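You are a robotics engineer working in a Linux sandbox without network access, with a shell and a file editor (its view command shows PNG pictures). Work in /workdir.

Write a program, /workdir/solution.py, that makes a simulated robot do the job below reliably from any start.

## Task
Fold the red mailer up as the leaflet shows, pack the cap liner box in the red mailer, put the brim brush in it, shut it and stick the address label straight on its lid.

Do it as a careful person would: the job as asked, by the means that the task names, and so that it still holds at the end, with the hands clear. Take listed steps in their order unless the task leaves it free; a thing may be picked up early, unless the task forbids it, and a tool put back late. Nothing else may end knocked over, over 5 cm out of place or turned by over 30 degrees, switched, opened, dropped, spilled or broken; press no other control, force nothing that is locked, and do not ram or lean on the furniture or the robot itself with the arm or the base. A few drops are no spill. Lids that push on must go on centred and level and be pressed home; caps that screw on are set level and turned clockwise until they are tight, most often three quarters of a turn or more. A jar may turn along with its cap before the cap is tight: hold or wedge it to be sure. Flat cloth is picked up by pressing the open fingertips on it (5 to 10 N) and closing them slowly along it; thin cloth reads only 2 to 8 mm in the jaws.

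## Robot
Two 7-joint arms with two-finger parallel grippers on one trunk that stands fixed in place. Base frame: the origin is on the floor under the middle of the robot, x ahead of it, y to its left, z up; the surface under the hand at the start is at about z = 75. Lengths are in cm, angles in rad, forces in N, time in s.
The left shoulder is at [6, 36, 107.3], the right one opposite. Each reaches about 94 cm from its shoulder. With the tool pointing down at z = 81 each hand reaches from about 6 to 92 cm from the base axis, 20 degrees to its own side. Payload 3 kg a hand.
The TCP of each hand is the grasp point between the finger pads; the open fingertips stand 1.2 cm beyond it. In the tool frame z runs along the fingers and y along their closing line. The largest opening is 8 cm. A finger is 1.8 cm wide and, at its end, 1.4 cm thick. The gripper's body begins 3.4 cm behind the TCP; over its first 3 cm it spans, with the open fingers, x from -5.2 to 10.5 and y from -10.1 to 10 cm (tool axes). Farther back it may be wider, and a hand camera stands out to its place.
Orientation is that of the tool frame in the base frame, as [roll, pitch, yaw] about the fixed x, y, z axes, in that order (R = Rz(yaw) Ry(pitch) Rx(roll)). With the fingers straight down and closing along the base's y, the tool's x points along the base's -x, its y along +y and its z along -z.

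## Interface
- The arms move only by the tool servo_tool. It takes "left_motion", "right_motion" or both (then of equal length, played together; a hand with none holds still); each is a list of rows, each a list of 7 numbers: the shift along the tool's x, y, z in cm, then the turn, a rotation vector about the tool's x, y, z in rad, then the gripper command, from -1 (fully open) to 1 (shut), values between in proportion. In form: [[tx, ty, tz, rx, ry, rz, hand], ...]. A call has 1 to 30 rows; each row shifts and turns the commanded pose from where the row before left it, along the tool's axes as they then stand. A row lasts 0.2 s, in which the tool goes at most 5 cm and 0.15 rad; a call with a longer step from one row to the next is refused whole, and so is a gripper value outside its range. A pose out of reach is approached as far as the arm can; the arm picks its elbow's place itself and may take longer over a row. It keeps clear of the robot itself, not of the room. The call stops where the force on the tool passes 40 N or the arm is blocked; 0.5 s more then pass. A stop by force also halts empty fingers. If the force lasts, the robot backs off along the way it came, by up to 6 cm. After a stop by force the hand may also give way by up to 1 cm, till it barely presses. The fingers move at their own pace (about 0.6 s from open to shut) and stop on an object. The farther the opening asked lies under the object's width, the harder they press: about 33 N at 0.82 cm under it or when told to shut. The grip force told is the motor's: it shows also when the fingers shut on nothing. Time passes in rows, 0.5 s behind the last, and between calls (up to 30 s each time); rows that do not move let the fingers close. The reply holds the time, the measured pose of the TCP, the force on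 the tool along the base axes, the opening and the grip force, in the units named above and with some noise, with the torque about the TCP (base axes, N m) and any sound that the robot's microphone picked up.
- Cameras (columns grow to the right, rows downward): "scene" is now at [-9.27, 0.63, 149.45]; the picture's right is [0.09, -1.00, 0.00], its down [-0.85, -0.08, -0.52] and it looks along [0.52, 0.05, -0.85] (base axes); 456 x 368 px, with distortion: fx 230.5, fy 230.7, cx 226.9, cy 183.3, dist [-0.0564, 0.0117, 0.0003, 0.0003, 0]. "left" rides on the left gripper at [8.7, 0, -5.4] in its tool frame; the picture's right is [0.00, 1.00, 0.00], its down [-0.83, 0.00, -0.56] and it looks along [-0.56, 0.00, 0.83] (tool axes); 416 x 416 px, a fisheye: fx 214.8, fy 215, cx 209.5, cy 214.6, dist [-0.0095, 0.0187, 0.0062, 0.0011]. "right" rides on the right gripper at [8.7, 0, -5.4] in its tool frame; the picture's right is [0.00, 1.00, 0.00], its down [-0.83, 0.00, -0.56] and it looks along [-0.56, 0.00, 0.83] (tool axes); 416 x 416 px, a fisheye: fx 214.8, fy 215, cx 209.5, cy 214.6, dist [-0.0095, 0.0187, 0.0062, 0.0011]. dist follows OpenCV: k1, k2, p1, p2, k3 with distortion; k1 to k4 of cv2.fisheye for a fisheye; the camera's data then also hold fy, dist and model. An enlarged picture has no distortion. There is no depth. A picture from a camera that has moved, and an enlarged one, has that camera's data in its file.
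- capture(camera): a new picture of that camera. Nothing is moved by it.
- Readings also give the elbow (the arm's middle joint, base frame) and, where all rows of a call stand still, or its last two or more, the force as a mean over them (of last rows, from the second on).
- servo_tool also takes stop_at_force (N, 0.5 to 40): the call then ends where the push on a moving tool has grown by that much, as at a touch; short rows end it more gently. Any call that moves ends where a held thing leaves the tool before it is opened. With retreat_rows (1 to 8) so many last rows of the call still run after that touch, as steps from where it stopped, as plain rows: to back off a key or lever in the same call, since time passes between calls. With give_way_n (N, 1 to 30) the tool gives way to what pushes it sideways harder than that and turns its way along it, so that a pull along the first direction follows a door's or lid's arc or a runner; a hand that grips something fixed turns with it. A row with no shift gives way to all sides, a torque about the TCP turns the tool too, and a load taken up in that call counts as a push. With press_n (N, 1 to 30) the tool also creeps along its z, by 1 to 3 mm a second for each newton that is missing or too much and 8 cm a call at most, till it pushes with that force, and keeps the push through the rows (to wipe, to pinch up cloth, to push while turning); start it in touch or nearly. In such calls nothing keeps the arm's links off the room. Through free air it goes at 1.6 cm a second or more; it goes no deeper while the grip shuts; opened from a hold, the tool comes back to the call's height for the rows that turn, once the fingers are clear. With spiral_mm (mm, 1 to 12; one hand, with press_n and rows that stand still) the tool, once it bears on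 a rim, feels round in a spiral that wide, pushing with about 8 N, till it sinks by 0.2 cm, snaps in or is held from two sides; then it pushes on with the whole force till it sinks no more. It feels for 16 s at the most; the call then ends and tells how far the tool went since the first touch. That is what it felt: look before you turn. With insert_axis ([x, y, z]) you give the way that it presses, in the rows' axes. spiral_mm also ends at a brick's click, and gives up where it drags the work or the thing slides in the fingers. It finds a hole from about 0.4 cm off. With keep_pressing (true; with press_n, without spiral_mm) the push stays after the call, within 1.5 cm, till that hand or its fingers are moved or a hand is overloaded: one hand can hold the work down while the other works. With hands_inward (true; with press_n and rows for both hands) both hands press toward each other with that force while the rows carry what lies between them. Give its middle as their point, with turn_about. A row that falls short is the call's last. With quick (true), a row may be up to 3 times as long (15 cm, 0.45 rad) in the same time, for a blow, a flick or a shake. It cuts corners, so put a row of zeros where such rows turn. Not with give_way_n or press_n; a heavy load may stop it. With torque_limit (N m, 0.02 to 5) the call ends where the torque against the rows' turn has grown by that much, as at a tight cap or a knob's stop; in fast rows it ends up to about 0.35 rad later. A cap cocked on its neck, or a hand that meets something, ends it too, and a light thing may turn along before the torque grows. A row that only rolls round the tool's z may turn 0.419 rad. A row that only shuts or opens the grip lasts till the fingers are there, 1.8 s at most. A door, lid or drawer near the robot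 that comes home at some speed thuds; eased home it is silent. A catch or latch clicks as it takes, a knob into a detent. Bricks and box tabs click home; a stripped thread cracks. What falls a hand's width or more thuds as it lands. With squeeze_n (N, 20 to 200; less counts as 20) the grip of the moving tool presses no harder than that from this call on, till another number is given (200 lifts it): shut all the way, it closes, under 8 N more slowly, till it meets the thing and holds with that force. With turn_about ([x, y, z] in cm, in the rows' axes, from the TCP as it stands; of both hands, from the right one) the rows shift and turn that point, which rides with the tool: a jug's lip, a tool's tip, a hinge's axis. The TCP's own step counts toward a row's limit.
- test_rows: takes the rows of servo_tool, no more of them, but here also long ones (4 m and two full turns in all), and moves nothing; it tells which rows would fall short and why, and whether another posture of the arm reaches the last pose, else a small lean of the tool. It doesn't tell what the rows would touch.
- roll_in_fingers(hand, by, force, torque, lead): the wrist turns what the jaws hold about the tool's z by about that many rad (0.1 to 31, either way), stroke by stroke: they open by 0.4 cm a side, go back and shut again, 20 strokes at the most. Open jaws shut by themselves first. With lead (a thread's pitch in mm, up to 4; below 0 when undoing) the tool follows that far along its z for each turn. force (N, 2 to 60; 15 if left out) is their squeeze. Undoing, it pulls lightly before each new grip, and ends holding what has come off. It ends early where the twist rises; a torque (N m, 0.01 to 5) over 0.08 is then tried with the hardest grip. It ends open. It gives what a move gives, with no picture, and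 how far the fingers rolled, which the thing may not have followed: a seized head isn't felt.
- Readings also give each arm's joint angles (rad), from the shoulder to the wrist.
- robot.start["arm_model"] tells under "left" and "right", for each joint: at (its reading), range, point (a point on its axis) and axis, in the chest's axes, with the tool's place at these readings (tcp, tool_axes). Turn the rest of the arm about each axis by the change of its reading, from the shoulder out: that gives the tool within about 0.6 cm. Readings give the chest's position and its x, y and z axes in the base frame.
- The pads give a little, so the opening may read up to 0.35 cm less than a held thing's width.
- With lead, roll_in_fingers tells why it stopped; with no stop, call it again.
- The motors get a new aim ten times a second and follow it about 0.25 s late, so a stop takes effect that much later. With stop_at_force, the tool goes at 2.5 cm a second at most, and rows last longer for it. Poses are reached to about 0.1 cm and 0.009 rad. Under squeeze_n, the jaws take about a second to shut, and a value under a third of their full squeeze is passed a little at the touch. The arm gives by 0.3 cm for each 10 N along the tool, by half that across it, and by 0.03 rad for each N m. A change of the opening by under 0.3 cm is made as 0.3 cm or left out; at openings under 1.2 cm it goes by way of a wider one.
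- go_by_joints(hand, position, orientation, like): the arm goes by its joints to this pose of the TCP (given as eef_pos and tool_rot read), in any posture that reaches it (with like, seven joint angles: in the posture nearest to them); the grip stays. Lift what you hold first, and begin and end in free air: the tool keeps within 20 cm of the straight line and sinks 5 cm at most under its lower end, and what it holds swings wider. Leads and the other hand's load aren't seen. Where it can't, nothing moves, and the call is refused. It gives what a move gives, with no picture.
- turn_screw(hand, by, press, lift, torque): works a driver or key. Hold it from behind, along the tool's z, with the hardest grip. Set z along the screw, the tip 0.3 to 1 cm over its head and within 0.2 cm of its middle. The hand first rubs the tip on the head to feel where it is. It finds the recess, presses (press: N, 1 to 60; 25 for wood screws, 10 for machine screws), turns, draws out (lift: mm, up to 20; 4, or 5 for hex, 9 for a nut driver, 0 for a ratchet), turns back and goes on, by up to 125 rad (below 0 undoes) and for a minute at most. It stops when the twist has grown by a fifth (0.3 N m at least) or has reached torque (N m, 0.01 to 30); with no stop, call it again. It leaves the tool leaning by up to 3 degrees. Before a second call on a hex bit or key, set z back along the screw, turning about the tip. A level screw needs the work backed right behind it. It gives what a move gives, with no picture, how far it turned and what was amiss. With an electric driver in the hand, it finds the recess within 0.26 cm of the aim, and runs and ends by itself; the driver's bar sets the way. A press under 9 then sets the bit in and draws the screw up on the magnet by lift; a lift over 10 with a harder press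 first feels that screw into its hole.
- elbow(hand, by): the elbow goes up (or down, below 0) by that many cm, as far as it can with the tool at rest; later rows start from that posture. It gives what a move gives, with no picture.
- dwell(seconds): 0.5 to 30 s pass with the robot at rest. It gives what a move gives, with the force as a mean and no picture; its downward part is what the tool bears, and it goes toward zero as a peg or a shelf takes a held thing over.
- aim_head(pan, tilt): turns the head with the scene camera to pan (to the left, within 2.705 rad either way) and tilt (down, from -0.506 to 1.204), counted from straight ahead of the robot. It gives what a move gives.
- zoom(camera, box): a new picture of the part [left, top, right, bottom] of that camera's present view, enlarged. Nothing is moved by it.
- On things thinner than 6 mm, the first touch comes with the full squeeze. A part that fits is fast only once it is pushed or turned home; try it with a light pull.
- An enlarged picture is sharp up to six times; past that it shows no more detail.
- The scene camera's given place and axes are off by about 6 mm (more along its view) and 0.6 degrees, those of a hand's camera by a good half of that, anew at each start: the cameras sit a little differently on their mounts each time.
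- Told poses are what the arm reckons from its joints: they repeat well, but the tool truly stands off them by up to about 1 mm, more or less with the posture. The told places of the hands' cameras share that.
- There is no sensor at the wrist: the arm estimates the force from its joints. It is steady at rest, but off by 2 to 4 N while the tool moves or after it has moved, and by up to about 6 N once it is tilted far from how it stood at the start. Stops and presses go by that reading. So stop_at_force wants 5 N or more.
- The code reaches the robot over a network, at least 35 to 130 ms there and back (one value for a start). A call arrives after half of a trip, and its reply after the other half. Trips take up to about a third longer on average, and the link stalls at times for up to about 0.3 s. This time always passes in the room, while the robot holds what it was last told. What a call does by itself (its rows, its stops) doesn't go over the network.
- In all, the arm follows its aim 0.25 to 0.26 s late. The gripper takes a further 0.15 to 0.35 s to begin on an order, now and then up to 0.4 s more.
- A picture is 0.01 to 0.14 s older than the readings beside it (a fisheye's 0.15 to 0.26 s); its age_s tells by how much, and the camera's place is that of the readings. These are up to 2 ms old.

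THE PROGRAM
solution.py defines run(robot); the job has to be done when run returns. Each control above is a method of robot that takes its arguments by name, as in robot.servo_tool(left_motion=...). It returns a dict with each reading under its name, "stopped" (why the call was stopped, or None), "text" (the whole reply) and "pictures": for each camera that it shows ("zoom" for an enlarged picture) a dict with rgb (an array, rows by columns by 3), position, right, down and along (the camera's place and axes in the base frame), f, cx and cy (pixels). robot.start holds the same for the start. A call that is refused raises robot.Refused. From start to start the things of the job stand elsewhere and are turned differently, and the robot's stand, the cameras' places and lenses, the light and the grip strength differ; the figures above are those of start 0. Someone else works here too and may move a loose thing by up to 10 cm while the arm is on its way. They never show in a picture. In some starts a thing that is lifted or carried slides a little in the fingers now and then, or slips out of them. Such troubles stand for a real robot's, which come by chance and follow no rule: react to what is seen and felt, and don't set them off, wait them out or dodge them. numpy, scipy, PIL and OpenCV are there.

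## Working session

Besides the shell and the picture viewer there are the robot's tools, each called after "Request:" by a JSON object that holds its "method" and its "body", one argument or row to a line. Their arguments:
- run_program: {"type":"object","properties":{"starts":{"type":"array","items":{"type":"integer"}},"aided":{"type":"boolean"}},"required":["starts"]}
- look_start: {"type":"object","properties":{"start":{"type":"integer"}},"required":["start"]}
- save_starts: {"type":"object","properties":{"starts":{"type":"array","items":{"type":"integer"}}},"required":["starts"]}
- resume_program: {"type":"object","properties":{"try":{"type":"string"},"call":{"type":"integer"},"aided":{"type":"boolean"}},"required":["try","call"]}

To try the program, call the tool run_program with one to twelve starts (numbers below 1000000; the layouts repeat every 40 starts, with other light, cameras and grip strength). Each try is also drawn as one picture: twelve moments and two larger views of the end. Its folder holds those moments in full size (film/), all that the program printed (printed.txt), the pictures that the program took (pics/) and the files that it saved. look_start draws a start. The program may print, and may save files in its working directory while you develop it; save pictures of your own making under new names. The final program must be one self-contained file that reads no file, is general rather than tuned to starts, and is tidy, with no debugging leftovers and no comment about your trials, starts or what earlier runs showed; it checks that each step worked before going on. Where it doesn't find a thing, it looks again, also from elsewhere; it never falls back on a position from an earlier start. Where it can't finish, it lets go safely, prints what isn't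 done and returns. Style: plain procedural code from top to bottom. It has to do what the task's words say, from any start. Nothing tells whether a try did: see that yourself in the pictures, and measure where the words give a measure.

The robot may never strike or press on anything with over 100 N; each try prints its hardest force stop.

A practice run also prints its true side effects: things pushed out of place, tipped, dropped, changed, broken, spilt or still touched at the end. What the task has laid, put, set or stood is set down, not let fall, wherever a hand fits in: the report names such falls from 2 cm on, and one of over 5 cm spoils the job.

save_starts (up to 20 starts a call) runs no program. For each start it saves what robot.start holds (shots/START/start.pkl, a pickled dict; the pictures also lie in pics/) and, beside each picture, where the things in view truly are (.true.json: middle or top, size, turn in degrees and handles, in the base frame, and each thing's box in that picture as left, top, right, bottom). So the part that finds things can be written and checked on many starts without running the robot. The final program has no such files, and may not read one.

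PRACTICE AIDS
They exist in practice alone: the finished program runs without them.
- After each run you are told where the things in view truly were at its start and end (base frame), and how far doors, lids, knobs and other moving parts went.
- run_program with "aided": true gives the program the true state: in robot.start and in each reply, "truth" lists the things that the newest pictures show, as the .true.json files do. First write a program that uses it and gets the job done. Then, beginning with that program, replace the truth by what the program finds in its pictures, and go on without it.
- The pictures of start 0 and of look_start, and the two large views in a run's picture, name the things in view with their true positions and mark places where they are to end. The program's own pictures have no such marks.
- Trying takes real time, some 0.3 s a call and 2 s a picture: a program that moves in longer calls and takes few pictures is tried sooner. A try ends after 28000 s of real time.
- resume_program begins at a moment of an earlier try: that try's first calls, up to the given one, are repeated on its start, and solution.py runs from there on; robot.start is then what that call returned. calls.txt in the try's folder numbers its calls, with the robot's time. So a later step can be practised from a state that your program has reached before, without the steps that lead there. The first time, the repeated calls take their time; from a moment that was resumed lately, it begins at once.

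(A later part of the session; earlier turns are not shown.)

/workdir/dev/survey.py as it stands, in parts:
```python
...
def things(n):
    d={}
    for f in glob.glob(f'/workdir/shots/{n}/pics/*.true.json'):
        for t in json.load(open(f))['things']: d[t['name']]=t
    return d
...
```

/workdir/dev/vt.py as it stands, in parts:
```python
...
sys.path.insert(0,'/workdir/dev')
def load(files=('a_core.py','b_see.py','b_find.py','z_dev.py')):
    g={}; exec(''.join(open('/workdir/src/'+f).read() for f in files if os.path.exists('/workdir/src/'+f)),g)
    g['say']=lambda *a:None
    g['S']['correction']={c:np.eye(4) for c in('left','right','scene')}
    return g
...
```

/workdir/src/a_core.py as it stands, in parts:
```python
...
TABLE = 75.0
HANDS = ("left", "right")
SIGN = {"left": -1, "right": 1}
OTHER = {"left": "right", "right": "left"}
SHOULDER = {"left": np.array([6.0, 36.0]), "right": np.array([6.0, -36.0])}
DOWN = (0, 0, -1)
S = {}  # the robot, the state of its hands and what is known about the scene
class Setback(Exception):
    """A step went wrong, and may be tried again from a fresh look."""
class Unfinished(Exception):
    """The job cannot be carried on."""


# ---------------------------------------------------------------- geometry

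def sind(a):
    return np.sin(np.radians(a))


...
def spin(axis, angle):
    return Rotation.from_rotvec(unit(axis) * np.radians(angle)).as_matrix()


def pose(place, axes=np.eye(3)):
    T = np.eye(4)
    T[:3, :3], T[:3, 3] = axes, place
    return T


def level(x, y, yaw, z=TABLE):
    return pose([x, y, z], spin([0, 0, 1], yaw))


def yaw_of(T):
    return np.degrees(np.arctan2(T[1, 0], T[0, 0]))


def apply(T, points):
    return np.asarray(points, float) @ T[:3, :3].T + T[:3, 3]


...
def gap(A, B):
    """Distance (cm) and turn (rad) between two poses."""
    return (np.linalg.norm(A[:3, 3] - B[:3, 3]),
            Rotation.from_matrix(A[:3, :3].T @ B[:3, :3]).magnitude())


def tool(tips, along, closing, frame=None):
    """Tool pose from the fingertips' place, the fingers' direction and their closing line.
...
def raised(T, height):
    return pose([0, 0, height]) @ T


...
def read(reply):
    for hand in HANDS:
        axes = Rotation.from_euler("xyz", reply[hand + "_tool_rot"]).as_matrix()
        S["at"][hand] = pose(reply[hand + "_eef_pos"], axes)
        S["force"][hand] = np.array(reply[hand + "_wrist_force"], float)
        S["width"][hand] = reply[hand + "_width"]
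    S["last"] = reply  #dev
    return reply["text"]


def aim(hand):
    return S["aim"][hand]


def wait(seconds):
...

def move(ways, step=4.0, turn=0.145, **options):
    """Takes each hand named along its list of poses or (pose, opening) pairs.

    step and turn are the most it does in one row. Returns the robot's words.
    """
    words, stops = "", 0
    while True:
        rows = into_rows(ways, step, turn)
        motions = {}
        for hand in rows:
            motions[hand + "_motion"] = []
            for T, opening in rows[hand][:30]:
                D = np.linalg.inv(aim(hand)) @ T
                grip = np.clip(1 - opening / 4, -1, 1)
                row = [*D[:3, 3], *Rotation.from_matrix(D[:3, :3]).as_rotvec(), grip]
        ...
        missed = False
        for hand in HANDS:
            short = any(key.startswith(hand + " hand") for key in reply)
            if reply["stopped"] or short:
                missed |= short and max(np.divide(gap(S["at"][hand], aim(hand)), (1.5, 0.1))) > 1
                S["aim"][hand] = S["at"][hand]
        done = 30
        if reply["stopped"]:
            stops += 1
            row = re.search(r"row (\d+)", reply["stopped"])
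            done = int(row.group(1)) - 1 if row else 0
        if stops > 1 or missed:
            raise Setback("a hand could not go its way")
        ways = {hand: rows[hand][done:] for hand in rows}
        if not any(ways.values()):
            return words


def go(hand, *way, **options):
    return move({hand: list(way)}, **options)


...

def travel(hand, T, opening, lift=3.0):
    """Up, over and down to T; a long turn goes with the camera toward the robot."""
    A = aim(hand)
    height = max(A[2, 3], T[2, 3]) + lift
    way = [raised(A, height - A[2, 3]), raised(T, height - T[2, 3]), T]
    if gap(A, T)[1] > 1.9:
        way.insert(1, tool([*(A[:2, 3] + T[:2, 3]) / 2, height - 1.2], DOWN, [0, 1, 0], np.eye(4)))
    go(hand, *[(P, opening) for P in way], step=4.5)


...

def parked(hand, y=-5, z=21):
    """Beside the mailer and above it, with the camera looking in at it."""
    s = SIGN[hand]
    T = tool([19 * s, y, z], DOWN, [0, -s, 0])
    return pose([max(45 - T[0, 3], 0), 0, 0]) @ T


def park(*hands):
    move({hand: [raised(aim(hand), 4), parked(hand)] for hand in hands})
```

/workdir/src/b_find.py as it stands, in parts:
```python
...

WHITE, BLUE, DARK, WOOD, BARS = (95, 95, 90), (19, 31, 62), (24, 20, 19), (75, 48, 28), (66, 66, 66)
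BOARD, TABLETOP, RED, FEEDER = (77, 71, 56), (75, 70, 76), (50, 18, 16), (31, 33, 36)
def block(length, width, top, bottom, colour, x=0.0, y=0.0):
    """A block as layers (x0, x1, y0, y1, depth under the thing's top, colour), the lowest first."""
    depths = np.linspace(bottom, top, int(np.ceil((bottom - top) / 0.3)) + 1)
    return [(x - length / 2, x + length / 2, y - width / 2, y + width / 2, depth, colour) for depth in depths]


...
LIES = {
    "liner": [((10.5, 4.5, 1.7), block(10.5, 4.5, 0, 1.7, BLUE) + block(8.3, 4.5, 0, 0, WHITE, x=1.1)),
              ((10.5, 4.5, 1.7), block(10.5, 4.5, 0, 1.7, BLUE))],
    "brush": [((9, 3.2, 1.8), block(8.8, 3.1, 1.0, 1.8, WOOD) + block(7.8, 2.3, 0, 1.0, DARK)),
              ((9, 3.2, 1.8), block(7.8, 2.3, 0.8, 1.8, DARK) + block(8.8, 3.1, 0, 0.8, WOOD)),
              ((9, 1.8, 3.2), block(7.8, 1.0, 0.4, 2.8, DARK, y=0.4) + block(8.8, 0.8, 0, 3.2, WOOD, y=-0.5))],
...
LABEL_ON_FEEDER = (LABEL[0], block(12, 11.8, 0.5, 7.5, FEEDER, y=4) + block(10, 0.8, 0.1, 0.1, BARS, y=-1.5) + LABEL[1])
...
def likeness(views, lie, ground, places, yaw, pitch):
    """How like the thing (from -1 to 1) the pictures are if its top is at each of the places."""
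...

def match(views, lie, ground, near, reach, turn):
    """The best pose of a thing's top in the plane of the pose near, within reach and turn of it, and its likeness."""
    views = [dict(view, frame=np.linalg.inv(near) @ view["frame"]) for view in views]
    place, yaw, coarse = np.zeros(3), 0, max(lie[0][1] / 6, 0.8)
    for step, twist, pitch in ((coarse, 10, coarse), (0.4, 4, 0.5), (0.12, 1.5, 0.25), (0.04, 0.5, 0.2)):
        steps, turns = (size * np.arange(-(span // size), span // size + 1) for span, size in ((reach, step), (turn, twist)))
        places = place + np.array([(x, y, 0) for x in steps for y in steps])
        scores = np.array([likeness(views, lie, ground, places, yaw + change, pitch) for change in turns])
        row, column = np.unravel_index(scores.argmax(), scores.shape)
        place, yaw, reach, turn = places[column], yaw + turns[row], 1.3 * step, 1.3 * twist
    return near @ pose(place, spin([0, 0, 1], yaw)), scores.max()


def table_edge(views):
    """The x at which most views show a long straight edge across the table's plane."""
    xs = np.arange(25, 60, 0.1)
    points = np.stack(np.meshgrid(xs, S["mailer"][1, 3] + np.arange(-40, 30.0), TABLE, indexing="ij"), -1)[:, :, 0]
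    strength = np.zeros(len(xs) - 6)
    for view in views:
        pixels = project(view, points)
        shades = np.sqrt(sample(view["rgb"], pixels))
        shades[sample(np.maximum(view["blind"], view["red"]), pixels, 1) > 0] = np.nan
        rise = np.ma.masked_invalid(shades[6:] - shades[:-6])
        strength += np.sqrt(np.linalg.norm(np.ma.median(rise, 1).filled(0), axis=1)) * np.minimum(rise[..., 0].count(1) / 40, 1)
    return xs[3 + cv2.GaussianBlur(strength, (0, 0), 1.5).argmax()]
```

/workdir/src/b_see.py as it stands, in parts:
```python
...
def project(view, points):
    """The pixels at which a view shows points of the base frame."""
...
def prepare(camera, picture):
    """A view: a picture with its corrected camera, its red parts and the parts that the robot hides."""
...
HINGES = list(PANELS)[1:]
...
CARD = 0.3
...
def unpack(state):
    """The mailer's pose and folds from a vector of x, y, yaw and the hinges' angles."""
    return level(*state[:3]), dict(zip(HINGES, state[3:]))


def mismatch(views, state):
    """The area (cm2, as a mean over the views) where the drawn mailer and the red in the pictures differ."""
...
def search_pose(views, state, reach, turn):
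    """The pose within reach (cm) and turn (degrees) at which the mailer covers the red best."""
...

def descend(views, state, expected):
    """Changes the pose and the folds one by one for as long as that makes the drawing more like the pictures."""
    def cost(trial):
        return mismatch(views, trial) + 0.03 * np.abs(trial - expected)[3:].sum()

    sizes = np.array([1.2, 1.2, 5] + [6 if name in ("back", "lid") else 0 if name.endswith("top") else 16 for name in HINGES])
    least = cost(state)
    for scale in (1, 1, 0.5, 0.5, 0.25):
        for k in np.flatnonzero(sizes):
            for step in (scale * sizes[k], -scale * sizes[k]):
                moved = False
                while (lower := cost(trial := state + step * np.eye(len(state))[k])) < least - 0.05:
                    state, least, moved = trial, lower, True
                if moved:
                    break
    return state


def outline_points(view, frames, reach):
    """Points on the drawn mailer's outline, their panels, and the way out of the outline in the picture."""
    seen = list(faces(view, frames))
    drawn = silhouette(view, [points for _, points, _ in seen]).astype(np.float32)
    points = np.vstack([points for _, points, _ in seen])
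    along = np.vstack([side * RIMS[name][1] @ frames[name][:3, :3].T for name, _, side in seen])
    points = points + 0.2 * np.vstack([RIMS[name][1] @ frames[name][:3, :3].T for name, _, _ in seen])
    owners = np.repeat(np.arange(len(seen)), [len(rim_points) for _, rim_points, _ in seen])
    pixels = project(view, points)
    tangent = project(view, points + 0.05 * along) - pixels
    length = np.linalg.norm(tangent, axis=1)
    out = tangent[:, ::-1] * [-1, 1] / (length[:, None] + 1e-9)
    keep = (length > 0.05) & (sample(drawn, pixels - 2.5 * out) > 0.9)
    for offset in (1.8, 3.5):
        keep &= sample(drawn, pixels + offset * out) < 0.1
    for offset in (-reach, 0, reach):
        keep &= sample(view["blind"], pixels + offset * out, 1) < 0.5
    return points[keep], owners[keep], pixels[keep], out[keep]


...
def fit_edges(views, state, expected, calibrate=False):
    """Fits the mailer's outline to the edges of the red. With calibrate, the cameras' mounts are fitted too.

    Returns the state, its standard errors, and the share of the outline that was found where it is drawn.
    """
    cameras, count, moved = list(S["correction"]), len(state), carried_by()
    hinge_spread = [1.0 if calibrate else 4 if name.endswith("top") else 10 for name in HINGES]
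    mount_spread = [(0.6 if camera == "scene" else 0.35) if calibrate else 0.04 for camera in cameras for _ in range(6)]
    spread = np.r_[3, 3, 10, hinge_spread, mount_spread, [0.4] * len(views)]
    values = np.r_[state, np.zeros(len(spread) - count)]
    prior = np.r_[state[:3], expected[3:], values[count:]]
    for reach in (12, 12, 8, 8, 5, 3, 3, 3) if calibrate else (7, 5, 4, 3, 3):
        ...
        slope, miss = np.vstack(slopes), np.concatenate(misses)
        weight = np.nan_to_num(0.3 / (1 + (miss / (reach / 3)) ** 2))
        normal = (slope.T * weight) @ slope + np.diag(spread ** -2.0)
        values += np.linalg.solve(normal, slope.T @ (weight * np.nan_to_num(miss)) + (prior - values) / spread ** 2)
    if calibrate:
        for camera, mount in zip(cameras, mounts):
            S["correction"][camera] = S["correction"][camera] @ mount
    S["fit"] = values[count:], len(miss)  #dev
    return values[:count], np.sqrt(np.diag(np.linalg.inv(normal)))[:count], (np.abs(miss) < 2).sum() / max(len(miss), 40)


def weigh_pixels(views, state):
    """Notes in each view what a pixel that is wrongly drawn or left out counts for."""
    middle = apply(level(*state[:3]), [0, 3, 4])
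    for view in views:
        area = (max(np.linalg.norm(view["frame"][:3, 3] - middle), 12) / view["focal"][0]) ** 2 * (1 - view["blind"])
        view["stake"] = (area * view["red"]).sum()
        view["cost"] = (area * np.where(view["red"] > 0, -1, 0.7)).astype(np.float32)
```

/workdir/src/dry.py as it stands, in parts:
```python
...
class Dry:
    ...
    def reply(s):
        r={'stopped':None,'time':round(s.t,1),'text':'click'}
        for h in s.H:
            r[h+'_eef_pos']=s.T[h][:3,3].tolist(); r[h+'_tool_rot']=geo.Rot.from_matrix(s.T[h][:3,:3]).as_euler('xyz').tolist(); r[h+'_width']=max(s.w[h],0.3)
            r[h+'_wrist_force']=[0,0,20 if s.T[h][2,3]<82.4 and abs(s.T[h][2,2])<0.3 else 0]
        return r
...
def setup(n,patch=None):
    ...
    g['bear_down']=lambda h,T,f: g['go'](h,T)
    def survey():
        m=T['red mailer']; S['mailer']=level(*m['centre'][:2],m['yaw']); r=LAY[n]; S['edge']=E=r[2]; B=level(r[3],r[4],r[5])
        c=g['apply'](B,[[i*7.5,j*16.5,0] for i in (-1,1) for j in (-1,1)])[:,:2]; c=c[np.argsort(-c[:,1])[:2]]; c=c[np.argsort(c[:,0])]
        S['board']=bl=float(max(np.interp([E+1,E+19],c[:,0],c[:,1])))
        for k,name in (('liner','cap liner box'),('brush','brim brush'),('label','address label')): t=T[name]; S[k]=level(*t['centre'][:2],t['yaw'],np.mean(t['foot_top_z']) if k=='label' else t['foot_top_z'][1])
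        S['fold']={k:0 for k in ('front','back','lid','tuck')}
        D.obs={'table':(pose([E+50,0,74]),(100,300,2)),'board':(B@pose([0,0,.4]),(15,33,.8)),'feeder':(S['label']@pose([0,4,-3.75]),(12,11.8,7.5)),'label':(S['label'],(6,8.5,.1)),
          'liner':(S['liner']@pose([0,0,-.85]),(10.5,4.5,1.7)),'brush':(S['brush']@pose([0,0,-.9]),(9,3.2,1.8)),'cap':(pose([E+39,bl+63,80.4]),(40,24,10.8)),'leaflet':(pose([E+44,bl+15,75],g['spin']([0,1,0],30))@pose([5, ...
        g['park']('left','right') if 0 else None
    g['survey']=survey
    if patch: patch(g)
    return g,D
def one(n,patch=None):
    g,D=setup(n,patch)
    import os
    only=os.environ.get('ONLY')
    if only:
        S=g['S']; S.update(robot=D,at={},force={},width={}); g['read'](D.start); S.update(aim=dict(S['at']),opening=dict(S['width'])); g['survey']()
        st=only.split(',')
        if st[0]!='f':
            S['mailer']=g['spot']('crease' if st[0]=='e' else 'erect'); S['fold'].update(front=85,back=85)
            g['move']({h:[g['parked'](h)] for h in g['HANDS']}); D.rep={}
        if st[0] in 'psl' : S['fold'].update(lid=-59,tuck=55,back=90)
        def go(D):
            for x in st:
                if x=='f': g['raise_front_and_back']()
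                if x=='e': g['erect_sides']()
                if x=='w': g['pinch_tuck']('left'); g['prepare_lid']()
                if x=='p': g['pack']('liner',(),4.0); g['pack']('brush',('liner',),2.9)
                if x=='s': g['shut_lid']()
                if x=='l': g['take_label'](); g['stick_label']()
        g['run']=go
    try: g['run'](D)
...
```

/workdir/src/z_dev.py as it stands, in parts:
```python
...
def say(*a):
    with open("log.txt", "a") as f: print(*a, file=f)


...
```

```bash
cd /workdir/src; mkdir -p ../dev/bak10; cp *.py ../dev/bak10/; python - <<'EOF'
s=open('b_see.py').read()
a=s.index('def descend'); b=s.index('def outline_points')
s=s[:a]+'''def misfit(views, state, expected):
    return mismatch(views, state) + 0.04 * np.abs(state - expected)[3:].sum()


def descend(views, state, expected):
    """Changes the pose and the folds one by one for as long as that makes the drawing more like the pictures."""
    sizes = np.array([1.2, 1.2, 5] + [6 if name in ("back", "lid") else 0 if name.endswith("top") else 16 for name in HINGES])
    least = misfit(views, state, expected)
    for scale in (1, 1, 0.5, 0.5, 0.25):
        for k in np.flatnonzero(sizes):
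            for step in (scale * sizes[k], -scale * sizes[k]):
                moved = False
                while (lower := misfit(views, trial := state + step * np.eye(len(state))[k], expected)) < least - 0.05:
                    state, least, moved = trial, lower, True
                if moved:
                    break
    return state


def search_folds(views, state, expected):
    """Tries the folds over their whole range, group by group."""
    groups = [(("back", "lid", "tuck"), [(back, lid, tuck) for back in (0, 20, 40, 60, 75, 90)
                                         for lid in (range(-60, 91, 15) if back > 70 else [0]) for tuck in (0, 55, 88)]),
              (("front",), [(angle,) for angle in range(0, 91, 15)])]
    for side in HANDS:
        groups += [([f"{side} {part}" for part in ("outer", "top", "inner")],
                    [(outer, bend, bend) for outer in range(0, 91, 15) for bend in range(0, 91, 15)])]
        groups += [([f"{side} {part}"], [(angle,) for angle in range(-15, 91, 15)]) for part in ("front ear", "back ear", "wing")]
    for names, choices in groups * 2:
        trials = np.tile(state, (len(choices) + 1, 1))
        trials[1:, [3 + HINGES.index(name) for name in names]] = choices
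        state = min(trials, key=lambda trial: misfit(views, trial, expected))
    return state


'''+s[b:]
s=s.replace('''    Returns the state, its standard errors, and the share of the outline that was found where it is drawn.''','''    Returns the state and the share of the outline that was found where it is drawn.''')
s=s.replace('''    return values[:count], np.sqrt(np.diag(np.linalg.inv(normal)))[:count], (np.abs(miss) < 2).sum() / max(len(miss), 40)''','''    return values[:count], (np.abs(miss) < 2).sum() / max(len(miss), 120)''')
s+='''

def best_fit(views, starts, expected):
    fits = [fit_edges(views, start, expected) for start in starts]
    return min(fits, key=lambda fit: misfit(views, fit[0], expected) - 30 * fit[1])


# ---------------------------------------------------------------- looking at the mailer

def hand_view(hand):
    return prepare(hand, S["robot"].capture(camera=hand)["pictures"][hand])


def scene_view(middle, radius):
    """An enlarged view from the head of what lies within radius of middle."""
    whole = S["scene"]
    size = np.array(whole["red"].shape[::-1])
    half = min(whole["focal"][0] * radius / np.linalg.norm(whole["frame"][:3, 3] - middle), size.min() / 2)
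    centre = project(whole, np.asarray(middle, float)).clip(half, size - half)
    box = [int(v) for v in (*(centre - half), *(centre + half))]
    return prepare("scene", S["robot"].zoom(camera="scene", box=box)["pictures"]["zoom"])


def mailer_views():
    wait(0.5)
    return [*map(hand_view, HANDS), scene_view(apply(S["mailer"], [0, 5, 3]), 28)]


def believed():
    return np.r_[S["mailer"][:2, 3], yaw_of(S["mailer"]), [S["fold"][name] for name in HINGES]]


def look():
    """Finds the mailer and its folds anew, near where they are thought to be. Returns the views."""
    views, expected = mailer_views(), believed()
    weigh_pixels(views, expected)
    state, share = best_fit(views, [expected, descend(views, expected, expected)], expected)
    if share < 0.78:
        found = search_pose(views, expected, 13.5, 32)
        state, share = best_fit(views, [state, descend(views, found, expected)], expected)
    seen(views, state, share)  #dev
    check(share > 0.65, "the mailer is not seen as it was expected")
    S["mailer"], S["fold"] = unpack(state)
    return views


def moved_from(before, now, distance, turn):
    return gap(before, now)[0] > distance or gap(before, now)[1] > np.radians(turn)


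def look_before_touching():
    before = S["mailer"]
    look()
    check(not moved_from(before, S["mailer"], 1.0, 5), "the mailer has been moved")


def view_from_around(number):
    """Takes both hands to one of three pairs of viewpoints about the mailer, and looks."""
    ahead, aside, height, yaw = ((-10, 17, 30, 0), (-3, 20, 22, 45), (0, 22, 26, 90))[number]
    middle = apply(S["mailer"], [0, 3, 0])
    height = max(height, 33 * (S["fold"]["back"] > 20))
    move({hand: [(within_reach(hand, tool(middle + [ahead, -SIGN[hand] * aside, height], DOWN,
                                          spin([0, 0, 1], SIGN[hand] * yaw) @ [0, 1, 0], np.eye(4))), 8)] for hand in HANDS})
    return mailer_views()


def find_mailer():
    """Searches for the mailer in any pose and state, from one pair of viewpoints after another."""
    for number in (2, 1, 0):
        views, expected = view_from_around(number), believed()
        weigh_pixels(views, expected)
        starts = [expected, search_pose(views, expected, 13.5, 32), search_pose(views, expected, 24, 180)]
        starts = [descend(views, search_folds(views, descend(views, start, expected), expected), expected) for start in starts]
        state = min(starts, key=lambda start: misfit(views, start, expected))
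        state, share = fit_edges(views, state, state)
        seen(views, state, share)  #dev
        if share > 0.75:
            S["mailer"], S["fold"] = unpack(state)
            return
    raise Unfinished("the mailer cannot be made out")
'''
open('b_see.py','w').write(s)

s=open('b_find.py').read()
s=s.replace("(75, 48, 28)","(80, 60, 36)")
a=s.index('def match'); b=s.index('def table_edge')
s=s[:a]+'''def match(views, lie, ground, near, reach, turn):
    """The best pose of a thing's top in the plane of the pose near, within reach and turn of it, and its likeness."""
    views = [dict(view, frame=np.linalg.inv(near) @ view["frame"]) for view in views]
    guesses, coarse = [(0, np.zeros(3), 0)], max(lie[0][1] / 6, 0.8)
    for step, twist, pitch, kept in ((coarse, 10, coarse, 8), (0.4, 4, 0.6, 1), (0.12, 1.5, 0.25, 1), (0.04, 0.5, 0.2, 1)):
        steps, turns = (size * np.arange(-(span // size), span // size + 1) for span, size in ((reach, step), (turn, twist)))
        trials = []
        for _, place, yaw in guesses:
            places = place + np.array([(x, y, 0) for x in steps for y in steps])
            for angle in yaw + turns:
                scores = likeness(views, lie, ground, places, angle, pitch)
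                trials.append((scores.max(), places[scores.argmax()], angle))
        guesses, reach, turn = sorted(trials, key=lambda trial: -trial[0])[:kept], 1.1 * step, 0.9 * twist
    score, place, yaw = guesses[0]
    return near @ pose(place, spin([0, 0, 1], yaw)), score


def ground_under(T):
    for ground, frame, half in (("mailer", S["mailer"], (8.3, 5)), ("board", S["feeder"] @ pose([0, -5.5, 0]), (7.5, 16.5))):
        if (np.abs(apply(np.linalg.inv(frame), T[:3, 3])[:2]) < half).all():
            return ground
    return "table"


def find(name, views, reach, turn=180):
    """Finds the liner box or the brush near where it was, however and on whatever it lies."""
    grounds = {"board": (0.8, BOARD), "table": (0, TABLETOP), "mailer": (CARD, RED)}
    near, best = S[name], (0, None, None)
    for ground in sorted(grounds, key=lambda ground: ground != ground_under(near)):
        for size, layers in LIES[name]:
            height, colour = grounds[ground]
            if ground == "mailer" and name == "brush":
                height, layers = height + 1.7, block(10.5, 4.5, size[2], size[2], BARS) + layers
            if best[0] < 0.75:
                T, score = match(views, (size, layers), colour, level(*near[:2, 3], yaw_of(near), TABLE + height + size[2]), reach, turn)
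                say("   match", name, ground, size, round(score, 2), ground_under(T))  #dev
                if score > best[0] and ground_under(T) == ground:
                    best = (score, T, size)
    found(name, *best[:2])  #dev
    if best[0] > 0.55:
        S[name], S["size"][name] = best[1:]
    return best[0] > 0.55


def find_label(views, reach, turn=180):
    """Finds the label on its feeder, and by it the board that the feeder stands on."""
    T, score = match(views, LABEL_ON_FEEDER, BOARD, raised(S["feeder"], 0.18), reach, turn)
    found("label", score, T)  #dev
    if score > 0.66:
        S["feeder"] = raised(T, -0.18)
    return score > 0.66


def aside(hand):
    """A place from which a hand leaves the mailer and the board to the other one."""
    if hand == "left":
        return within_reach(hand, tool([-26, -4, 26], DOWN, [0, 1, 0]))
    return tool([S["edge"] + 4, S["board"] - 42, TABLE + 28], DOWN, [-1, 0, 0], np.eye(4))


def overlook(hand, place, height):
    """Looks straight down on a place with a hand's camera, and at it from the head."""
    T = tool([place[0], place[1] + 5 * SIGN[hand], TABLE + height], DOWN, [-SIGN[hand], 0, 0], np.eye(4))
    travel(hand, within_reach(hand, T), 8, 0)
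    wait(0.5)
    return [hand_view(hand), scene_view(np.r_[place[:2], TABLE + 3], 20)]


def seek(name):
    """Looks for a thing where it was last, then from places around it. Returns the views that show it."""
    last = S["feeder" if name == "label" else name][:3, 3]
    hand = "left" if last[1] > S["mailer"][1, 3] + 4 else "right"
    go(OTHER[hand], (aside(OTHER[hand]), 8))
    for offset, height, reach in (((0, 0, 0), 24, 12), ((-10, 0, 0), 32, 20), ((8, -SIGN[hand] * 10, 0), 32, 20)):
        views = overlook(hand, last + offset, height)
        if find_label(views, reach) if name == "label" else find(name, views, reach):
            return views
    raise Unfinished(f"the {name} cannot be found")


'''+s[b:]+'''

def survey():
    """Finds the flat blank and fits the cameras' mounts on it, then the table's edge and the other things."""
    start = S["robot"].start["pictures"]
    S.update(mailer=level(58, 15, 0), fold=dict.fromkeys(HINGES, 0.0), size={})
    S["scene"] = prepare("scene", start["scene"])
    views = [S["scene"], *(prepare(hand, start[hand]) for hand in HANDS)]
    for _ in range(3):
        weigh_pixels(views, believed())
        S["mailer"] = unpack(search_pose(views, believed(), 27, 180))[0]
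        S["correction"] = dict.fromkeys(S["correction"], np.eye(4))
        views = view_from_around(0) + view_from_around(1)[:2] + view_from_around(2)[:2]
        state, share = fit_edges(views, believed(), believed(), calibrate=True)
        seen(views, state, share)  #dev
        if share > 0.88:
            break
        views = mailer_views()
    else:
        raise Unfinished("the flat mailer cannot be found")
    S["mailer"] = unpack(state)[0]
    S["edge"] = table_edge([dict(view, frame=view["frame"] @ S["correction"][view["camera"]]) for view in views])

    S["feeder"] = level(S["edge"] + 21, S["mailer"][1, 3] - 38, 0, TABLE + 8.3)
    seek("label")
    corners = apply(S["feeder"], [(x, y, 0) for x in (-7.5, 7.5) for y in (-22, 11)])
    left = corners[np.argsort(-corners[:, 1])[:2]]
    S["board"] = np.interp([S["edge"] + 1, S["edge"] + 19], *left[np.argsort(left[:, 0])].T[:2]).max()
    for name, ahead in (("liner", 11), ("brush", 18.4)):
        S[name], S["size"][name] = S["feeder"] @ pose([0, -ahead, -5.8]), LIES[name][0][0]
    say("edge", round(S["edge"], 2), "board", round(S["board"], 1))  #dev
'''
open('b_find.py','w').write(s)

s=open('a_core.py').read()
s=s.replace('''        S["width"][hand] = reply[hand + "_width"]
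''','''        S["width"][hand] = reply[hand + "_width"]
        S["elbow"][hand] = np.array(reply[hand + "_elbow"], float)
''')
s=s.replace('''    """The job cannot be carried on."""

''','''    """The job cannot be carried on."""


def check(condition, trouble):
    if not condition:
        raise Setback(trouble)

''')
s=s.replace('''def move(ways, step=4.0, turn=0.145, **options):''','''def move(ways, step=4.0, turn=0.145, retries=1, **options):''')
s=s.replace('''    step and turn are the most it does in one row. Returns the robot's words.
    """
    words, stops = "", 0
''','''    step and turn are the most it does in one row. After a stop it goes on as
    often as retries allows. Returns the robot's words.
    """
    words = ""
''')
s=s.replace('''            stops += 1
''','''            retries -= 1
''')
s=s.replace('''        if stops > 1 or missed:
            raise Setback("a hand could not go its way")
''','''        check(retries >= 0 and not missed, reply["stopped"] or "a hand could not go its way")
''')
s=s.replace('''def travel(hand, T, opening, lift=3.0):''','''def travel(hand, T, opening, lift=3.0, **options):''').replace("for P in way], step=4.5)","for P in way], step=4.5, **options)")
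s=s.replace('''def parked(hand''','''def within_reach(hand, T):
    """T moved toward or away from the shoulder till the arm gets there with ease."""
    out = T[:2, 3] - SHOULDER[hand]
    distance = np.linalg.norm(out)
    return pose([*(out * (np.clip(distance, 40, 75) / distance - 1)), 0]) @ T


def parked(hand''')
s=s.replace("move({hand: [raised(aim(hand), 4), parked(hand)] for hand in hands})","move({hand: [raised(aim(hand), 4), (parked(hand), 8)] for hand in hands})")
open('a_core.py','w').write(s)
EOF
grep -n 'S\["label"\]' c_fold.py
```

```text
13:    feeder_beside = np.linalg.norm(apply(S["label"], [0, 4, 0])[:2] - [x, board - 4]) < 13
```

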